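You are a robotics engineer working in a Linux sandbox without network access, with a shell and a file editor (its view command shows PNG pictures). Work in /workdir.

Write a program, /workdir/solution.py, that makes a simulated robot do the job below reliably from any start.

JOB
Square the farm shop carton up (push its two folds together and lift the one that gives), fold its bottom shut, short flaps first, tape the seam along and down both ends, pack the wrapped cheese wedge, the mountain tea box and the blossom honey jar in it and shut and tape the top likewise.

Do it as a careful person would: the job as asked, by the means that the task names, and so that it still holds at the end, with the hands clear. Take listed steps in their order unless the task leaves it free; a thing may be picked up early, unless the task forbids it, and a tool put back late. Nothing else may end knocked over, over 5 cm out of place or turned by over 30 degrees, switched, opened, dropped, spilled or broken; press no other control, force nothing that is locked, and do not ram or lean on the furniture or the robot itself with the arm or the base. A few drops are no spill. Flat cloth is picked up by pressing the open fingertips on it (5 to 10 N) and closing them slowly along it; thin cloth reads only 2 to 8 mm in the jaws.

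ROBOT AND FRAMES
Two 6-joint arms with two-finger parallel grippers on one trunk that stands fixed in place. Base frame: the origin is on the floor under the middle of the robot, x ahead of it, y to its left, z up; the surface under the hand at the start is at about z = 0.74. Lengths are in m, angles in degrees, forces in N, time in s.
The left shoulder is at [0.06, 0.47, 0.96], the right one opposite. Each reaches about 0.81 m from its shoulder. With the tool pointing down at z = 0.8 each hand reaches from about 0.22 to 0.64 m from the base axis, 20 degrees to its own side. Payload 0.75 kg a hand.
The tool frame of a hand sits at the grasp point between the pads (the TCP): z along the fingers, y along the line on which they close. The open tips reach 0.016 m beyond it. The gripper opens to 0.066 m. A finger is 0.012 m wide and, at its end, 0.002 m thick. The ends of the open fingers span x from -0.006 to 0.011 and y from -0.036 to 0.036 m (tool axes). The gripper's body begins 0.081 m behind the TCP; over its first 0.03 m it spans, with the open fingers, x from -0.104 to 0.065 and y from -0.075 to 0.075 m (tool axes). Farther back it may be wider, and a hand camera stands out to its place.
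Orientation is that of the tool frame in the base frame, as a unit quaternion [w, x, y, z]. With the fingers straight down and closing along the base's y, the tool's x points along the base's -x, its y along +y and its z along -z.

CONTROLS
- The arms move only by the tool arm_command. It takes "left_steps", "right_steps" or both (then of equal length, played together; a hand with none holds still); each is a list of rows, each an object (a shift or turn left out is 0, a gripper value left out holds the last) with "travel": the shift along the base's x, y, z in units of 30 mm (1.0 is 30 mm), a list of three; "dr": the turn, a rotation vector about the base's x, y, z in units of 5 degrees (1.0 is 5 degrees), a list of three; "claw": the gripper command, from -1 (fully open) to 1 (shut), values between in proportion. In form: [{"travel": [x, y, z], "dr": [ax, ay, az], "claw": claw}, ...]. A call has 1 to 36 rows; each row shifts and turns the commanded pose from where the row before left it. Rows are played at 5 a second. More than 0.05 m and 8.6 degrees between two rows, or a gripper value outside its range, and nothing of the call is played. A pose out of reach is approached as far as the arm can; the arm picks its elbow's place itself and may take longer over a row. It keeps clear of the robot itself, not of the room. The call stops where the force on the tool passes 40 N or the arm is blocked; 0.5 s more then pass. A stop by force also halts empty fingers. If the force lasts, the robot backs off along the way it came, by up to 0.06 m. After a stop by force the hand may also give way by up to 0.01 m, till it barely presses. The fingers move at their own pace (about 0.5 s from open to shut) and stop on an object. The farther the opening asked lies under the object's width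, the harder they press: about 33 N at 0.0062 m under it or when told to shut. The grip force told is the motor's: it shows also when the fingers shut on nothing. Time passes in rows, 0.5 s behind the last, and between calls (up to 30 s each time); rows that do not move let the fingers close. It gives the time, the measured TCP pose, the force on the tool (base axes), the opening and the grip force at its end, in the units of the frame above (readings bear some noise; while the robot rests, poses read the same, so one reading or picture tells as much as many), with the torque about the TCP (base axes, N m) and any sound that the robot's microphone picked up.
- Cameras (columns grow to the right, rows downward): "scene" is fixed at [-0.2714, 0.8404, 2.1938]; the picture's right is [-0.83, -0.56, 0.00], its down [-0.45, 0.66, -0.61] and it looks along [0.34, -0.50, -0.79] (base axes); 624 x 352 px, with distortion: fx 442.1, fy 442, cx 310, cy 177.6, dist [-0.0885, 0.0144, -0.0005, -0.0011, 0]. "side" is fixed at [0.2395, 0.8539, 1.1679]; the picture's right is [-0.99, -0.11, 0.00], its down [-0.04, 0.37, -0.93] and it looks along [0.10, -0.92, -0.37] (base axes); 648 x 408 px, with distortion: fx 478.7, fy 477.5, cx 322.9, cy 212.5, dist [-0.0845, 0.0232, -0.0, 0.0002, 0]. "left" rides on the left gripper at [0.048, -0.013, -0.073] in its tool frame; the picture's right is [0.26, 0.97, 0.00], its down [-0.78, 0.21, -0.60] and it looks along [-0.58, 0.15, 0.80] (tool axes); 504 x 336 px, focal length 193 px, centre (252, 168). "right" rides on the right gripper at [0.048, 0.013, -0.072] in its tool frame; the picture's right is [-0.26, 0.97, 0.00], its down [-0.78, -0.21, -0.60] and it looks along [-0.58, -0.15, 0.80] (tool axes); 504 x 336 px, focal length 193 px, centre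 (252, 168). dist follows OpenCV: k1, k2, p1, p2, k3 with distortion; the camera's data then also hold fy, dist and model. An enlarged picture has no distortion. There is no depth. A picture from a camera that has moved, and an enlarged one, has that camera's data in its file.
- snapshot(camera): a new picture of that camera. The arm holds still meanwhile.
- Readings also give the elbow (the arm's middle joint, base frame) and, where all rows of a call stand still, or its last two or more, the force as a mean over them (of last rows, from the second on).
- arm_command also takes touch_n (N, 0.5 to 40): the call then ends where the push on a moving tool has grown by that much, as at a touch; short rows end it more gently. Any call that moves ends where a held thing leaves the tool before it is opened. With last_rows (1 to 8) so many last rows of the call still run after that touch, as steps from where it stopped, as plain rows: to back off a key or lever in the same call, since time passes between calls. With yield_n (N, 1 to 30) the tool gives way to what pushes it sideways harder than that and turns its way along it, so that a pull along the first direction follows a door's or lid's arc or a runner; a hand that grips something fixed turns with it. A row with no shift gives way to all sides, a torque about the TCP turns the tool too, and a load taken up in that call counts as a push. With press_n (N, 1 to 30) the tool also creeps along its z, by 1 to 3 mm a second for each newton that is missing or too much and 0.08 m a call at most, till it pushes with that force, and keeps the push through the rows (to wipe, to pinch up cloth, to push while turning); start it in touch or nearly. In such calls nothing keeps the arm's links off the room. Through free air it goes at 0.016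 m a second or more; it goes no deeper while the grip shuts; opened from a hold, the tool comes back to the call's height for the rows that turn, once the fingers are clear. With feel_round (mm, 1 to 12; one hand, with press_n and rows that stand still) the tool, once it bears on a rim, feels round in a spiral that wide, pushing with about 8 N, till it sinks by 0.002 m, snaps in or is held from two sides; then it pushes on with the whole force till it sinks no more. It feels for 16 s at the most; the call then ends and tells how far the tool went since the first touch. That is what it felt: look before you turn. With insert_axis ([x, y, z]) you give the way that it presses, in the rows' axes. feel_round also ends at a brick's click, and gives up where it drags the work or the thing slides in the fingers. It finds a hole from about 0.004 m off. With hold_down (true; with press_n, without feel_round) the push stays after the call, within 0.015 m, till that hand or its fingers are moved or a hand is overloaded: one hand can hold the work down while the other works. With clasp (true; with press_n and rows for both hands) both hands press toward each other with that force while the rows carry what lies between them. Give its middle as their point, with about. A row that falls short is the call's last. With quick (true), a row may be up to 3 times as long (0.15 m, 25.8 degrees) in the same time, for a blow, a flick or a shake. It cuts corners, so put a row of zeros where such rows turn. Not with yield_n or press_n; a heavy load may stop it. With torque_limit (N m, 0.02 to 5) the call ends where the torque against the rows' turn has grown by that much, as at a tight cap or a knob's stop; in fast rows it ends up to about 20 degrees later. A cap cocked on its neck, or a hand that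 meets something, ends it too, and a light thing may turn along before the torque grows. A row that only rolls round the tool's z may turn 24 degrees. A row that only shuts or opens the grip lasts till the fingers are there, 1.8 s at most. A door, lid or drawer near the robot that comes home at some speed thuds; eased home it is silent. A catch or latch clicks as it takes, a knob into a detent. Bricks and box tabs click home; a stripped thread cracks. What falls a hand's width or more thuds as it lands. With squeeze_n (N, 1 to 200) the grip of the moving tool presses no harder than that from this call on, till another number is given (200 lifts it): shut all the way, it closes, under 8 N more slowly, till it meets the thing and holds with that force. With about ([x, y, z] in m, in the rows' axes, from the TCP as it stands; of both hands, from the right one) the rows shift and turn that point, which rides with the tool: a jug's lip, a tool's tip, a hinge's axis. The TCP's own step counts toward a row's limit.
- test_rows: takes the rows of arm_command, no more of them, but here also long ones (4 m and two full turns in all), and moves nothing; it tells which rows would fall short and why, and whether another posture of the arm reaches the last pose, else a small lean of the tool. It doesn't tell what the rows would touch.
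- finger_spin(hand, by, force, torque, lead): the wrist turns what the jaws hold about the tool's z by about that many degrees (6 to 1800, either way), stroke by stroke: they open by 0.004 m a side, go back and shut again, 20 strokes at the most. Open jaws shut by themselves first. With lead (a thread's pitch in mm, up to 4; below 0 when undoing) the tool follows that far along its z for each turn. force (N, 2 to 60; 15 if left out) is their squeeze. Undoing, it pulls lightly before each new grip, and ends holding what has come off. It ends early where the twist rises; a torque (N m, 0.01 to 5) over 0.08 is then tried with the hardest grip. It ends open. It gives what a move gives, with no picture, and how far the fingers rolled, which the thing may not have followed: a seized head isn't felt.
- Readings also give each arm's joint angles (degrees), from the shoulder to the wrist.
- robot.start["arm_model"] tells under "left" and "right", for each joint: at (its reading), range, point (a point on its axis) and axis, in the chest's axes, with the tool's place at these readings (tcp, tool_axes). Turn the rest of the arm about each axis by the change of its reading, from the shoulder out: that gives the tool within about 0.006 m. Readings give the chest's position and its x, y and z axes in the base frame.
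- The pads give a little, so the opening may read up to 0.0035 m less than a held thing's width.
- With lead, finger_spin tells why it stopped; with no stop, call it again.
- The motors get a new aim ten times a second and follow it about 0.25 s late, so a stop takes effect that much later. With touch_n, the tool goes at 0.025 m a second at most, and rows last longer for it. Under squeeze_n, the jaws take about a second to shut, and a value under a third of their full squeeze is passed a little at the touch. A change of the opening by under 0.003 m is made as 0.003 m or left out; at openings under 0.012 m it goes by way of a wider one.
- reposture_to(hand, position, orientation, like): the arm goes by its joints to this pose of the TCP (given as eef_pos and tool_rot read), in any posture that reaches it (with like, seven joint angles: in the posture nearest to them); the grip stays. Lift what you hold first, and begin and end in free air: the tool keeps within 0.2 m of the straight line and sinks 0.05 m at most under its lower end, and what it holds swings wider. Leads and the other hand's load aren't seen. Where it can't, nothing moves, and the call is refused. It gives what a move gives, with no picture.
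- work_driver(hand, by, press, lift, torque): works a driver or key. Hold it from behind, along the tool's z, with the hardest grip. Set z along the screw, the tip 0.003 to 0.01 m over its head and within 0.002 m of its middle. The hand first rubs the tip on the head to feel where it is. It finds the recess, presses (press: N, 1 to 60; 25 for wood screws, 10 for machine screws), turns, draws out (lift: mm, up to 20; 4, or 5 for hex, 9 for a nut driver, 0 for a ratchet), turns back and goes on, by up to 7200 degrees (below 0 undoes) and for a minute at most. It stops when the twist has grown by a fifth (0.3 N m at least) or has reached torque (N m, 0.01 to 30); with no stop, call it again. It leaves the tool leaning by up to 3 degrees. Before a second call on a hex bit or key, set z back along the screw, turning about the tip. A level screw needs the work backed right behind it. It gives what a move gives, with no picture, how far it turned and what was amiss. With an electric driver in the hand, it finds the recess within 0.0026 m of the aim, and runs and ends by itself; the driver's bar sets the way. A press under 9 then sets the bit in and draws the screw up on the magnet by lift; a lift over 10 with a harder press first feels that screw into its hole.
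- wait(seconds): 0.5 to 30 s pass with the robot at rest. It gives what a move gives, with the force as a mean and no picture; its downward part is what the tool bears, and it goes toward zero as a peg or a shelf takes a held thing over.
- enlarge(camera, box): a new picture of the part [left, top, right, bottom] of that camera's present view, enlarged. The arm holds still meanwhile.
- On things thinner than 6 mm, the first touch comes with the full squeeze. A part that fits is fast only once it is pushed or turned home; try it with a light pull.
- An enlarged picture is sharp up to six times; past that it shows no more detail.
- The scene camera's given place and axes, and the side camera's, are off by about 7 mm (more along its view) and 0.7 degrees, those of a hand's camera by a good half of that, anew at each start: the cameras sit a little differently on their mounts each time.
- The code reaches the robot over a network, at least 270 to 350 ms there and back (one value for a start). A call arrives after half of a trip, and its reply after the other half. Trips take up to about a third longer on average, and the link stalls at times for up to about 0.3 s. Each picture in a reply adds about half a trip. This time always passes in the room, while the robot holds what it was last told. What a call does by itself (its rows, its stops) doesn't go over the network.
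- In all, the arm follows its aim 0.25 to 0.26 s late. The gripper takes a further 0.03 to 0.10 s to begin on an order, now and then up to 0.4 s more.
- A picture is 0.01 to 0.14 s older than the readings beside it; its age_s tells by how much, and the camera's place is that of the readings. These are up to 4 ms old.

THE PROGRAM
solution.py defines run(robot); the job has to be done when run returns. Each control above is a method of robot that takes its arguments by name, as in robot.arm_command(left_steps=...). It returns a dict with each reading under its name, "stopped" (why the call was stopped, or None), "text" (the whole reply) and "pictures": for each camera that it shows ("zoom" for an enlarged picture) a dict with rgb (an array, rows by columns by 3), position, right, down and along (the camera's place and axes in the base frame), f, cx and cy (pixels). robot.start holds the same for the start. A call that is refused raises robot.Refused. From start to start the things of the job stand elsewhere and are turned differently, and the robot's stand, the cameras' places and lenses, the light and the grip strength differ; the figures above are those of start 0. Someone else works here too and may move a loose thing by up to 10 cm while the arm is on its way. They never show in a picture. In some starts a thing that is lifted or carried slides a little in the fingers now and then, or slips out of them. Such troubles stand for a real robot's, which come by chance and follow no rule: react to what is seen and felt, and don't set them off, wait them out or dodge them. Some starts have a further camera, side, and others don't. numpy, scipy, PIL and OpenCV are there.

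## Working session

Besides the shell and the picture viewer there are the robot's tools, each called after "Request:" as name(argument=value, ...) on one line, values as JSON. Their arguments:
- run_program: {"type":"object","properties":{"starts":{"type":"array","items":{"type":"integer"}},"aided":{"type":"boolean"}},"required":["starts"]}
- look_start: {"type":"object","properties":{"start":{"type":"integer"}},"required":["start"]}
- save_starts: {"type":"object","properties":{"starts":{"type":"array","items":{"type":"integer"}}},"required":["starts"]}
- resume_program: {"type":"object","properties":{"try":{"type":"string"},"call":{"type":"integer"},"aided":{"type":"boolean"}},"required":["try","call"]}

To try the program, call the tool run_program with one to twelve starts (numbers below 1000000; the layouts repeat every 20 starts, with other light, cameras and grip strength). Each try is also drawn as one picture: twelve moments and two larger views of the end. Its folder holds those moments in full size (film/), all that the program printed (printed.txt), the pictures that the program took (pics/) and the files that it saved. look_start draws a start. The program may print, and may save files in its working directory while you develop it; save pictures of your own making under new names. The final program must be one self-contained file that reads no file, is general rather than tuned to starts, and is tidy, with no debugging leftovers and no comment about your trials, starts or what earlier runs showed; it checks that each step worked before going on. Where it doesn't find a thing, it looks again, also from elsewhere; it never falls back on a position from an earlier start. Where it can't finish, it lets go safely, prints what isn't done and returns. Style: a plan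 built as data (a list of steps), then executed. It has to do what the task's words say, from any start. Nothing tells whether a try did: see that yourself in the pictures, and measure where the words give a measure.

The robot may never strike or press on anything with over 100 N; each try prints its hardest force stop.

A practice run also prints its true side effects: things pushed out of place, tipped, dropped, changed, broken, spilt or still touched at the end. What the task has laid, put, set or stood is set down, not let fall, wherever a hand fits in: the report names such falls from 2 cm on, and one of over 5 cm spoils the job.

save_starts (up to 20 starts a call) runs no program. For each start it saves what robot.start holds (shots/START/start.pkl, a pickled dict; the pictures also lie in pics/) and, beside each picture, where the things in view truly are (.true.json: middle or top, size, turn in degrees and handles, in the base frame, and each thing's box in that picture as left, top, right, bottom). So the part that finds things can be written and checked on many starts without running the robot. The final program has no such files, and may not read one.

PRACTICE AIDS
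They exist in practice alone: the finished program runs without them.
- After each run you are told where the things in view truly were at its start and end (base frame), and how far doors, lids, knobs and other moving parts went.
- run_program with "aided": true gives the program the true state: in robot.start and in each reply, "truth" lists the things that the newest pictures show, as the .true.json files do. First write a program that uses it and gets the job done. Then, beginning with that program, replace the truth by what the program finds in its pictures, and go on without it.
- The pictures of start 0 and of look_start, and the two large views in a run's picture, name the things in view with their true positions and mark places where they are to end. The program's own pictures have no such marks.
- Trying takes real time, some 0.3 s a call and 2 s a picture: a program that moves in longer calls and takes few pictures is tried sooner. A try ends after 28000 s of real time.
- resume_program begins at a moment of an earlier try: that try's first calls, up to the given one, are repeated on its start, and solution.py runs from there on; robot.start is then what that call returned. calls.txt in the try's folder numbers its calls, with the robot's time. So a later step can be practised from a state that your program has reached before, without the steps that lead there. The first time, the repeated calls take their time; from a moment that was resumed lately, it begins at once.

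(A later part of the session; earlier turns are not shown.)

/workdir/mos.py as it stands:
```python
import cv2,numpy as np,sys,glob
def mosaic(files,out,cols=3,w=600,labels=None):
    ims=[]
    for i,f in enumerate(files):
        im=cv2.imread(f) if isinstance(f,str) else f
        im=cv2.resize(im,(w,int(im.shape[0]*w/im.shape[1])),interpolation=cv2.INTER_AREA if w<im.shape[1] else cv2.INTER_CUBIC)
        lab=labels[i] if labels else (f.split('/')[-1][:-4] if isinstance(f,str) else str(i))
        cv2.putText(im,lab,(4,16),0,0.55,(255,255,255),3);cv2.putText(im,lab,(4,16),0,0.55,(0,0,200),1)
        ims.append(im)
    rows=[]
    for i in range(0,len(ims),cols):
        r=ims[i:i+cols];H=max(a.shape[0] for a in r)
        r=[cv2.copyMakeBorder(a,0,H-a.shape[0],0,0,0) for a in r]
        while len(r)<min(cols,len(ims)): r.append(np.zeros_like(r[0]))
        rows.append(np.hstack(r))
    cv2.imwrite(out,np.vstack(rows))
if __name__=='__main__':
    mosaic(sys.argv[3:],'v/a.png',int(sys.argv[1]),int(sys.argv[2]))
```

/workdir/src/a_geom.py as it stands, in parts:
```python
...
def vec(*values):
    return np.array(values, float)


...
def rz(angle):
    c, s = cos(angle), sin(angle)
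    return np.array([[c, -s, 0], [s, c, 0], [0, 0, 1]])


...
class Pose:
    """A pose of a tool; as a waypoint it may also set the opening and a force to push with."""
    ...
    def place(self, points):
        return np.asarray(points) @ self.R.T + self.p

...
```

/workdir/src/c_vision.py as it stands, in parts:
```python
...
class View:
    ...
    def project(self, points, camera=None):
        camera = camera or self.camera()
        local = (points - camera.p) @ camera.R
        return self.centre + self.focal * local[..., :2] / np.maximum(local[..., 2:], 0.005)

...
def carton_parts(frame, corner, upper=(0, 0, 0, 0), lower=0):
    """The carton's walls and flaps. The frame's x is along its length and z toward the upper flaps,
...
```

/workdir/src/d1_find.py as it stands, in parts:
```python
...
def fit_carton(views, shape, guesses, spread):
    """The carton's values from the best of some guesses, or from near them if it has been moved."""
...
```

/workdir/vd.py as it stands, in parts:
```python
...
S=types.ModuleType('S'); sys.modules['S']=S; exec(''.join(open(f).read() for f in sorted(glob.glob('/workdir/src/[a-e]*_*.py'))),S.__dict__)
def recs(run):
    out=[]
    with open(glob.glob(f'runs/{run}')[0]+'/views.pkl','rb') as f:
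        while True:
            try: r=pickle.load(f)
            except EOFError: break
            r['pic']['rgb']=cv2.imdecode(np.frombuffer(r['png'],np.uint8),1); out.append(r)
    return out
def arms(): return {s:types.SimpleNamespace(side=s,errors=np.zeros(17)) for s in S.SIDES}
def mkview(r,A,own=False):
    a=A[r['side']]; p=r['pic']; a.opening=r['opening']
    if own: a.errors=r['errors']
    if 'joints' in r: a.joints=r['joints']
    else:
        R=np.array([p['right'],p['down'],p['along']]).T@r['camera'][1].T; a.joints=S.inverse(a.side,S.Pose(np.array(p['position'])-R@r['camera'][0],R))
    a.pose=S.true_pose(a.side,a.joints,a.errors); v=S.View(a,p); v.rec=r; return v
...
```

```bash
cd /workdir; for r in 079_start10 079_start0 079_start3; do echo $r; grep -h '^c[0-9]* \|^== \(9\|10\|22\|23\) ' runs/$r/log.txt | sed 's/  */ /g; s/\[ /[/g' | awk '/^==/{print; next} {i=index($0," at "); s=substr($0,i+4); sub(/psi [0-9]* /,"",s); sub(/: .*/,"",s); printf "%s %s %s| ", $1,$2,s; if (++n%4==0) print ""}' | head -${N:-34} | cut -c1-220 | awk 'NR%2==1 || /==/'; done; cat src/c_vision.py
```

```text
079_start10
== 9 tape the bottom's far end (call 192)
c211 95 [126 -15 -8] ax [8 -5] dC [-11 -16] | c215 88 [99 2 13] ax [8 -9] dC [-11 -16] | c217 88 [98 2 13] ax [8 -9] dC [-11 -16] | c219 71 [94 -4 12] ax [8 -8] dC [-11 -16] | 
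c221 54 [85 -7 12] ax [8 -7] dC [-11 -16] | c223 37 [70 -7 12] ax [9 -7] dC [-11 -16] | c225 20 [53 -8 12] ax [10 -6] dC [-11 -16] | == 10 tape the bottom's seam and near end (call 226)
c230 35 [51 -6 12] ax [5 -5] dC [-11 -14] | 
c240 -51 [-30 -14 11] ax [5 -2] dC [-11 -14] | c242 -68 [-49 -13 10] ax [5 -2] dC [-11 -14] | c244 -85 [-66 -15 10] ax [5 -1] dC [-11 -14] | c249 -94 [-75 -11 11] ax [4 -2] dC [-11 -15] | 
c259 -129 [-153 -24 -29] ax [-8 -7] dC [-11 -15] | c262 -125 [-124 -35 -18] ax [2 -6] dC [-9 -16] | c264 -125 [-125 -35 -18] ax [2 -6] dC [-9 -16] | c266 -125 [-124 -37 -28] ax [2 -5] dC [-9 -16] | 
c280 -125 [-125 -26 -18] ax [1 -6] dC [-9 -16] | c282 -125 [-124 -25 -26] ax [2 -5] dC [-9 -16] | c284 -125 [-124 -27 -44] ax [2 -5] dC [-9 -16] | c288 -125 [-124 -35 -17] ax [0 -6] dC [-8 -16] | 
c300 -125 [-123 -59 -43] ax [0 -5] dC [-8 -16] | c304 -125 [-125 -13 -18] ax [0 -6] dC [-8 -16] | c306 -125 [-125 -14 -27] ax [0 -5] dC [-8 -16] | c308 -125 [-125 -13 -45] ax [1 -5] dC [-8 -16] | 
c310 -125 [-126 -5 -61] ax [2 -4] dC [-8 -16] | c312 -125 [-127 -5 -52] ax [1 3] dC [-8 -16] | c314 -125 [-126 -7 -49] ax [1 5] dC [-8 -16] | == 22 tape the top's far end (call 458)
c465 125 [126 -12 -52] ax [3 3] dC [-8 -10] | 
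c476 125 [126 -28 -40] ax [7 5] dC [-9 -10] | c478 125 [128 -31 -26] ax [10 6] dC [-9 -10] | c482 125 [125 -5 -53] ax [4 4] dC [-9 -10] | c484 125 [128 -7 -35] ax [7 5] dC [-9 -10] | 
c498 76 [110 -6 8] ax [6 -7] dC [-9 -10] | c500 57 [110 -11 8] ax [6 -6] dC [-9 -10] | c504 95 [110 -12 8] ax [5 -8] dC [-9 -10] | c506 76 [126 -42 -12] ax [7 -2] dC [-9 -10] | 
c518 39 [128 -24 -12] ax [8 0] dC [-10 -11] | c520 39 [54 1 12] ax [3 -5] dC [-10 -11] | c523 76 [96 -7 11] ax [7 -5] dC [-10 -11] | c525 57 [95 -13 12] ax [9 -4] dC [-10 -11] | 
c536 39 [85 -39 12] ax [10 -3] dC [-10 -11] | c540 76 [92 22 12] ax [5 -7] dC [-10 -11] | c542 57 [93 15 12] ax [6 -5] dC [-10 -11] | c544 39 [83 7 11] ax [9 -3] dC [-10 -11] | 
c546 20 [67 5 11] ax [9 -3] dC [-10 -11] | == 23 tape the top's seam and near end (call 547)
c551 35 [61 10 11] ax [4 -1] dC [-10 -11] | c553 18 [48 7 11] ax [4 -1] dC [-10 -11] | c555 1 [38 4 10] ax [3 0] dC [-10 -11] | 
c565 -85 [-52 3 10] ax [2 0] dC [-10 -11] | c570 -94 [-60 3 10] ax [1 0] dC [-10 -11] | c572 -101 [-67 1 11] ax [1 0] dC [-10 -11] | c574 -108 [-77 4 11] ax [1 0] dC [-10 -11] | 
c584 -143 [-164 -13 -35] ax [-15 -7] dC [-10 -11] | c587 -125 [-128 -17 -22] ax [0 -3] dC [-9 -12] | c589 -125 [-128 -17 -22] ax [0 -3] dC [-9 -12] | c591 -125 [-127 -20 -37] ax [1 1] dC [-9 -12] | 
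c605 -125 [-126 2 -20] ax [0 -4] dC [-8 -13] | c607 -125 [-126 -2 -37] ax [0 -1] dC [-8 -13] | c609 -125 [-126 -3 -58] ax [0 1] dC [-8 -13] | c613 -125 [-126 -7 -39] ax [-1 -3] dC [-8 -13] | 
c625 -125 [-128 -21 -57] ax [3 1] dC [-8 -14] | c627 -125 [-132 -22 -58] ax [4 3] dC [-8 -14] | 
079_start0
== 9 tape the bottom's far end (call 167)
c186 95 [99 -4 13] ax [3 -8] dC [-3 -8] | c188 95 [99 -5 12] ax [4 -8] dC [-3 -8] | c190 76 [90 -8 12] ax [3 -8] dC [-3 -8] | c192 57 [76 -8 12] ax [3 -8] dC [-3 -8] | 
c194 39 [55 -11 12] ax [3 -8] dC [-3 -8] | c196 20 [37 -9 12] ax [4 -8] dC [-3 -8] | == 10 tape the bottom's seam and near end (call 197)
c201 35 [38 -4 12] ax [3 -8] dC [-3 -7] | c203 18 [29 -7 11] ax [4 -7] dC [-3 -7] | 
c213 -68 [-58 -14 12] ax [2 -7] dC [-3 -7] | c215 -85 [-73 -11 12] ax [2 -7] dC [-3 -7] | c220 -94 [-84 -8 11] ax [2 -7] dC [-3 -11] | c222 -101 [-90 -11 12] ax [1 -7] dC [-3 -11] | 
c233 -125 [-126 -4 -29] ax [7 -2] dC [3 -16] | c235 -125 [-127 -3 -49] ax [8 -1] dC [3 -16] | c237 -125 [-128 4 -62] ax [9 -1] dC [3 -16] | c239 -125 [-128 0 -52] ax [8 2] dC [3 -16] | 
c241 -125 [-130 -1 -51] ax [9 3] dC [3 -16] | == 22 tape the top's far end (call 389)
c396 125 [125 -15 -54] ax [4 4] dC [2 0] | c398 125 [125 -15 -41] ax [4 4] dC [2 0] | c400 125 [124 -15 -28] ax [2 4] dC [2 0] | 
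c413 125 [125 -4 -54] ax [2 4] dC [1 -1] | c415 125 [126 -4 -37] ax [5 4] dC [0 -1] | c417 137 [159 7 -44] ax [0 3] dC [0 -1] | c420 125 [126 -16 -55] ax [3 4] dC [0 -1] | 
c431 125 [124 -38 -44] ax [3 4] dC [-1 -2] | c433 125 [126 -41 -28] ax [3 5] dC [-1 -2] | c437 125 [127 8 -57] ax [3 4] dC [-1 -2] | c439 125 [126 8 -41] ax [3 4] dC [-1 -2] | 
c452 125 [124 -24 -59] ax [7 7] dC [-2 -3] | c454 125 [127 -26 -48] ax [8 8] dC [-2 -3] | c456 125 [126 -33 -30] ax [10 10] dC [-2 -3] | 
079_start3
== 9 tape the bottom's far end (call 210)
c229 95 [107 3 13] ax [4 -10] dC [-6 -12] | c231 95 [107 4 13] ax [5 -10] dC [-6 -12] | c233 76 [94 1 13] ax [5 -10] dC [-6 -12] | c235 57 [77 0 13] ax [3 -10] dC [-6 -12] | 
c237 39 [57 -3 13] ax [3 -10] dC [-6 -12] | c239 20 [39 -2 13] ax [5 -10] dC [-6 -12] | == 10 tape the bottom's seam and near end (call 240)
c244 35 [42 4 13] ax [3 -10] dC [-6 -12] | c246 18 [28 1 13] ax [3 -9] dC [-6 -12] | 
c256 -68 [-53 -6 12] ax [3 -7] dC [-6 -12] | c258 -85 [-71 -6 12] ax [3 -8] dC [-6 -11] | c263 -94 [-79 -6 12] ax [3 -7] dC [-6 -14] | c265 -101 [-87 -2 12] ax [3 -8] dC [-6 -14] | 
c276 -125 [-126 -10 -19] ax [8 -6] dC [-3 -16] | c278 -125 [-126 -13 -33] ax [6 -8] dC [-3 -16] | c280 -125 [-127 -15 -53] ax [5 -8] dC [-2 -17] | c282 -125 [-126 -12 -60] ax [5 -7] dC [-2 -17] | 

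# ---------------------------------------------------------------------------------------------
# Seeing: pictures, and fitting a thing's outline to them
# ---------------------------------------------------------------------------------------------

COLOURS = {     # ranges of hue (degrees) and saturation
    "card": ((24, 39), (0.23, 0.58)),
    "yellow": ((38.5, 70), (0.2, 0.64)),
    "gold": ((33.5, 58), (0.55, 1)),
    "green": ((85, 175), (0.13, 1)),
    "red": ((-15, 14), (0.42, 1)),
    "tape": ((17, 37), (0.57, 1))}
LABELLED = ("yellow", "green")          # things of these colours bear white print
PLATFORM = block([-0.2, 0.19], [-0.66, 0.66], [0.79, 0.835])


class View:
    """A picture from a hand camera, with its colours made neutral and the robot masked out."""

    def __init__(self, arm, picture):
        self.arm, self.joints, self.tool = arm, arm.joints, arm.pose
        self.on_hand = mounting(arm, picture)
        self.focal, self.centre = picture["f"], vec(picture["cx"], picture["cy"]) - 0.5
        rgb = cv2.GaussianBlur(picture["rgb"].astype(np.float32), (0, 0), 0.6) + 1
        tints = (rgb / rgb.mean(2, keepdims=True))[(rgb.min(2) > 50) & (rgb.max(2) < 235)][::7]
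        cast = np.ones(3)
        for within in (0.2, 0.1, 0.05):
            cast = np.median(np.r_[[cast], tints[np.abs(tints - cast).max(1) < within]], axis=0)
        rgb = (rgb / cast).astype(np.float32)
        hue, self.saturation, self.value = cv2.split(cv2.cvtColor(rgb, cv2.COLOR_RGB2HSV))
        self.hue, self.chroma = wrap(hue), rgb - rgb.mean(2, keepdims=True)
        finger = np.r_[block([-0.006, 0.011], [-0.003, 0.005], [0.018]),
                       block([-0.028, 0.028], [0.003, 0.029], [-0.045])] + Y * arm.opening / 2
        self.past_fingers = ~self.cover([self.tool.place(finger), self.tool.place(finger * (1, -1, 1))])
        self.known = self.past_fingers & ~self.cover([PLATFORM]) & (self.value > 35)
        self.maps = {}

    def camera(self, errors=None):
        """The camera's true pose, by the arm's known errors or by trial ones."""
        errors = self.arm.errors if errors is None else errors
        tool = true_pose(self.arm.side, self.joints, errors)
        return Pose(tool.place(self.on_hand.p + errors[CAMERA_SHIFT]),
                    tool.R @ turn(errors[CAMERA_TURN]) @ self.on_hand.R)

    def project(self, points, camera=None):
        camera = camera or self.camera()
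        local = (points - camera.p) @ camera.R
        return self.centre + self.focal * local[..., :2] / np.maximum(local[..., 2:], 0.005)

    def on_level(self, pixel, height):
        """The point at a given height that a pixel shows."""
        camera = self.camera()
        ray = camera.R @ np.r_[(pixel - self.centre) / self.focal, 1]
        return camera.p + ray * (height - camera.p[2]) / min(ray[2], -0.01)

    def cover(self, solids, camera=None):
        """The pixels that convex solids cover."""
        camera = camera or self.camera()
        mask = np.zeros(self.value.shape, np.uint8)
        for corners in solids:
            depth = (corners - camera.p) @ camera.R[:, 2] - 0.005
            cuts = [a + (b - a) * da / (da - db) for a, da in zip(corners[depth > 0], depth[depth > 0])
                    for b, db in zip(corners[depth <= 0], depth[depth <= 0])]
            if depth.max() > 0:
                pixels = self.project(np.array([*corners[depth > 0], *cuts]), camera)
                cv2.fillConvexPoly(mask, cv2.convexHull(np.int32(pixels * 4)), 1, shift=2)
        return mask > 0

    def evidence(self, colour):
        """For each pixel 1 where it has the colour, -1 where it has not and 0 where it is hidden."""
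        if colour not in self.maps:
            hues, saturations = COLOURS[colour]
            mask = ((hues[0] < self.hue) & (self.hue < hues[1]) & (self.value > (25 if colour == "red" else 42))
                    & (saturations[0] < self.saturation) & (self.saturation <= saturations[1]))
            mask = cv2.medianBlur(mask.astype(np.uint8), 3) > 0
            if colour in LABELLED:
                mask = binary_fill_holes(mask)
            telling = (self.value > 65 * (colour != "red")) & ((self.value < 240) | (colour not in LABELLED))
            self.maps[colour] = np.where(mask, 1, -1 * telling).astype(np.float32) * self.known
        return self.maps[colour]


def sample(image, pixels):
    return map_coordinates(image, [pixels[..., 1], pixels[..., 0]], order=1)


def outline(view, parts, camera):
    """Points on the outline of convex parts: the two corners that each lies between, its share of
    the way from one to the other, its outward normal in the picture and its part's colour."""
    rows, first = [], 0
    covers = {colour: view.cover([c for other, c in parts if other == colour], camera).astype(np.float32)
              for colour in {colour for colour, _ in parts}}
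    for colour, corners in parts:
        pixels = view.project(corners, camera)
        hull = cv2.convexHull(pixels.astype(np.float32), returnPoints=False)[:, 0]
        ahead = (corners - camera.p) @ camera.R[:, 2] > 0.01
        for a, b in zip(hull, np.roll(hull, -1)):
            side = pixels[b] - pixels[a]
            count = min(int(norm(side) / 6 + 0.7), 60) * (ahead[a] and ahead[b])
            rows += [(first + a, first + b, (k + 0.5) / count, side[1] / norm(side), -side[0] / norm(side),
                      list(COLOURS).index(colour)) for k in range(count)]
        first += len(corners)
    rows = np.array(rows).reshape(-1, 6)
    beyond = view.project(points_of(rows, parts), camera) + 3 * rows[:, 3:5]
    for colour, cover in covers.items():
        rows[(rows[:, 5] == list(COLOURS).index(colour)) & (sample(cover, beyond) > 0.5), 5] = -1
    return rows[rows[:, 5] >= 0]


def points_of(rows, parts):
    corners = np.concatenate([corners for _, corners in parts])
    a, b, share = corners[rows[:, 0].astype(int)], corners[rows[:, 1].astype(int)], rows[:, 2:3]
    return a + (b - a) * share


def match_edges(view, parts, camera, reach):
    """The outline's points that have an edge of their colour within reach (pixels), where those
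    edges lie, and how many points are in plain sight."""
    rows = outline(view, parts, camera)
    pixels, normals = view.project(points_of(rows, parts), camera), rows[:, 3:5]
    steps = np.arange(-reach - 3, reach + 4)
    lines = pixels[:, None] + steps[:, None] * normals[:, None]
    profile = np.zeros(lines.shape[:2])
    for k in np.unique(rows[:, 5]):
        profile[rows[:, 5] == k] = sample(view.evidence(list(COLOURS)[int(k)]), lines[rows[:, 5] == k])
    pairs = (profile[:, 1:] + profile[:, :-1]) / 2
    strength = np.minimum(pairs[:, :-5], -pairs[:, 5:])
    best = (np.minimum(strength, 0.7) - 0.2 * np.abs(steps[3:-3]) / reach).argmax(1)
    found = strength[np.arange(len(rows)), best] > 0.5
    near = steps[3:-3][best, None] + np.arange(-3.5, 3.6, 0.5)
    lines = pixels[:, None] + near[..., None] * normals[:, None]
    tones = np.stack([sample(view.chroma[..., k], lines) for k in range(3)], axis=2)
    change = np.linalg.norm(tones[:, 2:] - tones[:, :-2], axis=2)
    weight = np.maximum(change - 0.5 * change.max(1, keepdims=True, initial=0), 0) + 1e-9
    edges = pixels + normals * ((weight * near[:, 1:-1]).sum(1) / weight.sum(1))[:, None]
    in_sight = np.abs(profile[:, [reach, -reach - 1]]).min(1) > 0.9
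    return rows[found], edges[found], int((in_sight | found).sum())


@dataclass
class Fit:
    values: np.ndarray
    matched: np.ndarray     # by view: points of the outline that lie on an edge
    in_sight: np.ndarray    # by view: points of the outline that are not hidden

    @property
    def support(self):
        return self.matched.sum() / (self.in_sight.sum() + 5)


def fit_outline(views, shape, guess, spread, reaches=(14, 7, 3), cameras=None):
    """Adjusts the values of shape(values), a list of (colour, corners), till its outline lies on
    the views' edges. spread says how far each value is likely to be from its guess."""
    fixed = [view.camera() for view in views]
    cameras = cameras or (lambda _: fixed)
    guess, spread = np.asarray(guess, float), np.asarray(spread, float)

    def misses(scaled):
        values = guess + scaled * spread
        parts = shape(values)
        return [((view.project(points_of(rows, parts), camera) - edges) * rows[:, 3:5]).sum(1)
                for view, camera, (rows, edges, _) in zip(views, cameras(values), matches)]

    def costs(scaled):
        pixels = np.concatenate(misses(scaled))
        return np.r_[pixels / (1 + (pixels / slack) ** 2) ** 0.35, 2 * scaled]

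    scaled = np.zeros(len(guess))
    for reach in reaches:
        values, slack = guess + scaled * spread, reach / 3
        parts = shape(values)
        matches = [match_edges(view, parts, camera, reach) for view, camera in zip(views, cameras(values))]
        scaled = least_squares(costs, scaled, max_nfev=5).x
    return Fit(guess + scaled * spread, np.array([(np.abs(m) < 1.5).sum() for m in misses(scaled)]),
               np.array([count for _, _, count in matches]))


def covered(views, parts):
    """The evidence for the parts' colours in all the pixels that they cover."""
    return np.concatenate([view.evidence(colour)[view.cover([c for other, c in parts if other == colour])]
                           for view in views for colour in {colour for colour, _ in parts}])


def overlap(views, parts):
    evidence = covered(views, parts)
    return evidence.sum() / (evidence.size + 100)


def blobs(view, colour, height):
    """Where over the table the larger patches of a colour lie, if they are at a given height."""
    _, _, stats, middles = cv2.connectedComponentsWithStats((view.evidence(colour) > 0).astype(np.uint8))
    order = [k for k in np.argsort(-stats[:, 4]) if k and stats[k, 4] > 60]
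    spots = [view.on_level(middles[k], height) for k in order]
    return [spot[:2] for spot in spots if 0.15 < spot[0] < 0.8 and -0.9 < spot[1] < 0.55][:5]


# ---------------------------------------------------------------------------------------------
# The things of the job
# ---------------------------------------------------------------------------------------------

LENGTH, WIDTH, FLAP, BOARD = 0.22, 0.15, 0.075, 0.003       # the carton's inner measures
LONG_HINGE, SHORT_HINGE = 0.051, 0.047                      # from its middle along its height
FLAT = 2.3                                                  # its corner's angle while it lies flat
UPRIGHT, BOTTOM_UP = 0.7925, 0.8665                         # its middle's height, on its bottom or on flaps
LYING = np.array([Y, Z, X]).T


def carton_parts(frame, corner, upper=(0, 0, 0, 0), lower=0):
    """The carton's walls and flaps. The frame's x is along its length and z toward the upper flaps,
    whose angles are given in the order -y, +x, +y, -x; corner is the angle between its walls."""
    across = vec(-cos(corner), sin(corner), 0) * WIDTH / 2
    posts = [s * X * LENGTH / 2 + t * across for s, t in ((-1, -1), (1, -1), (1, 1), (-1, 1))]
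    solids = []
    for k, angle in enumerate(upper):
        start, end = posts[k], posts[(k + 1) % 4]
        length, hinge = norm(end - start), (LONG_HINGE, SHORT_HINGE)[k % 2]
        wall = Pose(start, rz(heading(end - start)))
        solids.append(wall.place(block([0, length], [-BOARD, 0], [-hinge, hinge])))
        flap = block([BOARD, length - BOARD], [-BOARD / 2, BOARD / 2], [0, FLAP])
        for end, fold in ((1, angle), (-1, lower)):
            solids.append(wall.place((flap @ rx(fold) + vec(0, -BOARD / 2, hinge)) * (1, 1, end)))
    return [("card", frame.place(solid)) for solid in solids]


def lying_frame(x, y, yaw, corner):
    return Pose(vec(x, y, TABLE + BOARD + sin(corner) * WIDTH / 2), rz(yaw) @ LYING)


def lying_carton(values):
    return carton_parts(lying_frame(*values), values[3])


def table_frame(place):
    return Pose(vec(place[0], place[1], TABLE), rz(place[2]))


@dataclass(eq=False)
class Thing:
    """A rigid thing on the table; its place is its x, y and yaw."""
    name: str
    parts: list                 # (colour, corners) in its own frame; it is spotted by the first
    turns: range                # the yaws from which it is fitted
    room: np.ndarray            # half its length, half its width, and its height
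    grip: np.ndarray = None     # where the TCP holds it, in its own frame
    grip_turns: tuple = None    # the hand's yaws about it
    grip_width: float = None

    def shape(self, place):
        return self.posed(table_frame(place))

    def posed(self, frame):
        return [(colour, frame.place(corners)) for colour, corners in self.parts]

    def footprint(self, place):
        return table_frame(place).place(block(np.linspace(-1, 1, 7), (-1, 0, 1), [0]) * self.room)

    def touches(self, place, points, margin):
        frame = table_frame(place)
        return bool((np.abs((points - frame.p) @ frame.R) < self.room + margin).all(1).any())


CHEESE = Thing("cheese wedge", [("yellow", np.r_[block([-0.0595], [-0.0265, 0.0265], [0, 0.038]),
                                                 block([0.0595], [-0.012, 0.012], [0, 0.038])])],
               range(0, 360, 20), vec(0.06, 0.026, 0.04), vec(-0.008, 0, 0.03), (0, 180), 0.04)
TEA = Thing("tea box", [("green", block([-0.0545, 0.0545], [-0.0255, 0.0255], [0, 0.039]))],
            range(0, 180, 20), vec(0.055, 0.026, 0.04), vec(0, 0, 0.03), (0, 180), 0.051)
JAR = Thing("honey jar", [("gold", drum(0, 0, 0.021, [0.043, 0.062]))],
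            range(1), vec(0.026, 0.026, 0.062), vec(0, 0, 0.05), tuple(range(0, 360, 30)), 0.043)
HANDLE = rounded((-0.192, -0.0575), (-0.039, -0.015), (0.012, 0.046), 0.006)
GUN = Thing("tape gun", [("red", drum(0, 0, 0.0364, [0.053, 0.054])), ("tape", drum(0, 0, 0.0538, [0.004, 0.054])),
                         ("red", HANDLE)],
            range(0, 360, 15), vec(0.19, 0.075, 0.06), vec(-0.0817, -0.027, 0.019), (180, 187, 173, 194), 0.023)
FLAT_CARTON = Thing("flat carton", [(colour, corners - Z * TABLE) for colour, corners in lying_carton((0, 0, 0, FLAT))],
                    range(-90, 90, 15), vec(0.127, 0.187, 0.012))
GOODS = (CHEESE, TEA, JAR)
ROLLER = vec(0.1053, -0.0618, 0.029)    # the middle of the gun's roller, in the gun's frame
ROLLER_RADIUS, ROLLER_HALF = 0.012, 0.025


def likely_places(views, thing):
    """Rough places of a thing, by how well it would cover patches of its colour, the best first."""
    colour, corners = thing.parts[0]
    shifts = block(*[(-0.05, 0, 0.05) if thing is FLAT_CARTON else [0]] * 2, [0])
    places = [np.r_[spot, yaw] + shift for spot in blobs(views[0], colour, TABLE + corners[:, 2].mean())
              for shift in shifts for yaw in thing.turns]
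    scores = np.array([covered(views, thing.shape(place)).sum() for place in places])
    return [places[k] for k in np.argsort(-scores)[:5] if scores[k] > 0]


def search(views, thing, known=None):
    """The place of a thing as the views show it, or None if its outline has too little support.
    Of yaws that look alike, it gives the one nearest to that of a known place."""
    def shape(values):
        return thing.posed(table_frame(values) + Z * values[3])

    def filled(fit):
        return overlap(views, [part for part in shape(fit.values) if part[0] == thing.parts[0][0]])

    guesses = likely_places(views, thing) + ([] if known is None else [known])
    fits = [fit_outline(views, shape, np.r_[place, 0], (0.05, 0.05, 30, 0.003), (20, 10, 5, 3)) for place in guesses]
    least = 0.55 if known is None else 0.35
    fits = [fit for fit in fits if fit.support > least and filled(fit) > 0.3 and abs(fit.values[3]) < 0.012]
    if not fits:
        return None
    x, y, yaw, _ = max(fits, key=lambda fit: (3 * fit.matched - fit.in_sight).sum()).values
    near = 0 if known is None else known[2]
    return vec(x, y, near + wrap(yaw - near, thing.turns.stop - thing.turns.start))


def calibrate(rig, views, guess):
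    """Finds both arms' errors, and the flat carton's place, from views of that carton."""
    def errors(values, side):
        return values[3:].reshape(2, -1)[list(SIDES).index(side)]

    fit = fit_outline(views, FLAT_CARTON.shape,
                      np.r_[guess, 0 * ERROR_SPREAD, 0 * ERROR_SPREAD],
                      np.r_[0.05, 0.05, 10, ERROR_SPREAD, ERROR_SPREAD], (40, 25, 15, 8, 4, 3, 3),
                      lambda values: [view.camera(errors(values, view.arm.side)) for view in views])
    for side in SIDES:
        rig[side].errors = errors(fit.values, side)
        rig[side].aim = rig[side].pose
    return fit


# ---------------------------------------------------------------------------------------------
# Choosing where to look from
# ---------------------------------------------------------------------------------------------

GAZE = ry(-16)                          # its z is the middle of what a hand camera sees past the fingers
PARK = {side: Pose(vec(0.3, 0.42 * s, 1.06), rz(-10 * s) @ DOWN, WIDE) for side, s in SIDES.items()}


def looking_at(arm, target, distance, toward, tilt, yaw):
    """The pose in which a hand's camera sees a target along a line that leans toward a heading."""
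    sight = leaning(toward, tilt, yaw)
    return tips_at(target - sight[:, 2] * distance, sight @ GAZE.T, arm.camera.p, opening=WIDE)


def viewpoints(arm, target, distances, floor, tilts=(8, 25, 42), near=0.2, far=0.56):
    """All poses on a coarse grid from which a hand's camera has a clear view of a target."""
    poses = []
    for way in itertools.product(distances, range(0, 360, 30), tilts, range(0, 360, 30)):
        pose = looking_at(arm, target, *way)
        points = pose.place(HAND_POINTS)
        if (points[:, 2].min() > floor and points[:, 0].max() < far and pose.place(arm.camera.p)[0] > near
                and reachable(arm.side, pose)):
            poses.append(pose)
    return poses


def nearest(side, poses):
    """The pose whose posture is nearest to the parked one."""
    parked = inverse(side, PARK[side])
    return min(poses, key=lambda pose: norm(inverse(side, pose) - parked))


def most_varied(arm, poses, count):
    """So many of the poses, starting with the nearest, that their joint angles differ most."""
    joints = np.array([inverse(arm.side, pose) for pose in poses])
    gaps = np.linalg.norm((joints[:, None] - joints) * (1.5, 1.5, 1.5, 1, 1, 0.5), axis=2)
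    chosen = [int(np.abs(joints - arm.joints).max(1).argmin())]
    while len(chosen) < count:
        chosen.append(int(gaps[chosen].min(0).argmax()))
    tour = [chosen.pop(0)]
    while chosen:
        tour.append(chosen.pop(gaps[tour[-1], chosen].argmin()))
    return [poses[k] for k in tour]
```

```bash
cd /workdir
cat t15.py; cat vd.py | head -40; python3 t15.py 079_start3 "[309,312,315]"
```

```text
from vd import *
V=[mkview(r,arms(),True) for r in recs(sys.argv[1]) if r['n'] in eval(sys.argv[2])]
mosaic([show(v) for v in V],'v/a.png',2,504); print([(v.rec['n'],v.rec['side']) for v in V])
import pickle,cv2,numpy as np,glob,types,time,sys
from mos import mosaic
np.set_printoptions(precision=3,suppress=True,linewidth=200)
S=types.ModuleType('S'); sys.modules['S']=S; exec(''.join(open(f).read() for f in sorted(glob.glob('/workdir/src/[a-e]*_*.py'))),S.__dict__)
def recs(run):
    out=[]
    with open(glob.glob(f'runs/{run}')[0]+'/views.pkl','rb') as f:
        while True:
            try: r=pickle.load(f)
            except EOFError: break
            r['pic']['rgb']=cv2.imdecode(np.frombuffer(r['png'],np.uint8),1); out.append(r)
    return out
def arms(): return {s:types.SimpleNamespace(side=s,errors=np.zeros(17)) for s in S.SIDES}
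def mkview(r,A,own=False):
    a=A[r['side']]; p=r['pic']; a.opening=r['opening']
    if own: a.errors=r['errors']
    if 'joints' in r: a.joints=r['joints']
    else:
        R=np.array([p['right'],p['down'],p['along']]).T@r['camera'][1].T; a.joints=S.inverse(a.side,S.Pose(np.array(p['position'])-R@r['camera'][0],R))
    a.pose=S.true_pose(a.side,a.joints,a.errors); v=S.View(a,p); v.rec=r; return v
def show(v,parts=None,colour=None,sc=1,reach=3):
    im=v.rec['pic']['rgb'][:,:,::-1].copy()
    if colour:
        e=v.evidence(colour); im[e==0]=im[e==0]//2+(60,0,0); im[e>0]=im[e>0]//2+(0,110,0)
    im=cv2.resize(im,None,fx=sc,fy=sc,interpolation=cv2.INTER_CUBIC)
    if parts is not None:
        for p in v.project(S.points_of(S.outline(v,parts,v.camera()),parts)): cv2.circle(im,tuple(np.int32(np.clip((p+.5)*sc-.5,-1e4,1e4)*4)),4,(255,0,255),-1,shift=2)
        for p in S.match_edges(v,parts,v.camera(),reach)[1]: cv2.circle(im,tuple(np.int32(((p+.5)*sc-.5)*4)),3,(0,255,255),-1,shift=2)
    return im
def truth(R):
    T={}
    for r in R: T.update(r['truth'])
    return T
[(309, 'left'), (312, 'left'), (315, 'right')]
```

View /workdir/v/a.png

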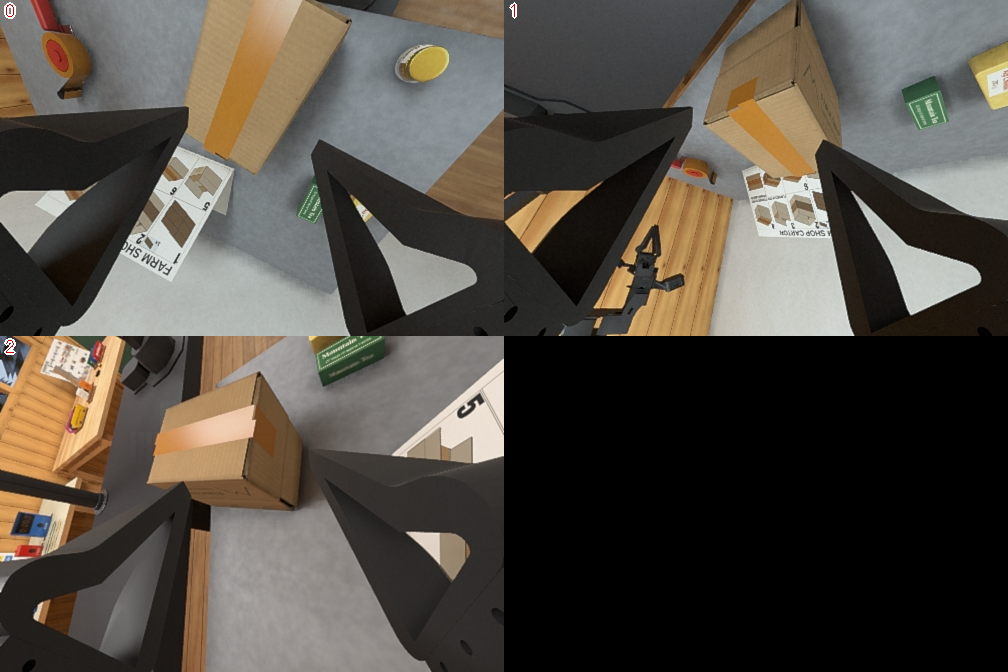

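```bash
cd /workdir; cat > t19.py <<'E'
from vd import *
# rectified faces: t19.py RUN_start step
R=recs(sys.argv[1]); st=int(sys.argv[2]); V=[mkview(r,arms(),True) for r in R if r['tag']==st][-5:]
h=S.BOTTOM_UP if st<20 else S.UPRIGHT
def shape(v): return S.carton_parts(S.Pose(S.vec(v[0],v[1],h),S.rz(v[2])),v[3],v[4:],90*(h<S.BOTTOM_UP))
x,y,yaw=S.fit_carton(V[:2],shape,[np.r_[.355,-.015,-16,90,90,90,90,90]],(0.03,0.03,10,3,10,10,10,10))[:3]
F=S.Pose(S.vec(x,y,h),S.rz(yaw)); out=[]
def rect(v,fn,a,b):
    A,B=np.meshgrid(a,b); px=v.project(F.place(fn(A,B).reshape(-1,3))).reshape(*A.shape,2).astype(np.float32)
    return cv2.remap(v.rec['pic']['rgb'][:,:,::-1],px[...,0],px[...,1],cv2.INTER_CUBIC)
ys=np.arange(.08,-.08,-.0005)
top=rect(V[2],lambda A,B:np.stack([A,B,0*A+S.FLAP_TOP],-1),np.arange(-.115,.115,.0005),ys)
near=rect(V[3],lambda A,B:np.stack([0*A-S.END,B,A+S.FLAP_TOP],-1),np.arange(-.105,.005,.0005),ys)
far=rect(V[4],lambda A,B:np.stack([0*A+S.END,B,A+S.FLAP_TOP],-1),np.arange(.005,-.105,-.0005),ys)
for im,sg in((near,-1),(far,1)):
    for d in(18,36,54): im[:20,(10+2*d) if sg>0 else (210-2*d)]=(255,0,0)
cv2.imwrite(sys.argv[3] if len(sys.argv)>3 else 'v/a.png',np.hstack([near,top,far]))
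E
python3 t19.py 079_start3 13 v/1.png; python3 t19.py 079_start0 13 v/2.png; python3 t19.py 079_start10 13 v/3.png; python3 t19.py 079_start10 26 v/4.png; python3 -c "
import cv2,numpy as np
I=[cv2.imread(f'v/{k}.png') for k in (1,2,3,4)]; cv2.imwrite('v/a.png',cv2.resize(np.vstack([np.hstack(I[:2]),np.hstack(I[2:])]),None,fx=.7,fy=.7,interpolation=cv2.INTER_AREA))"
```

```text
(no output)
```

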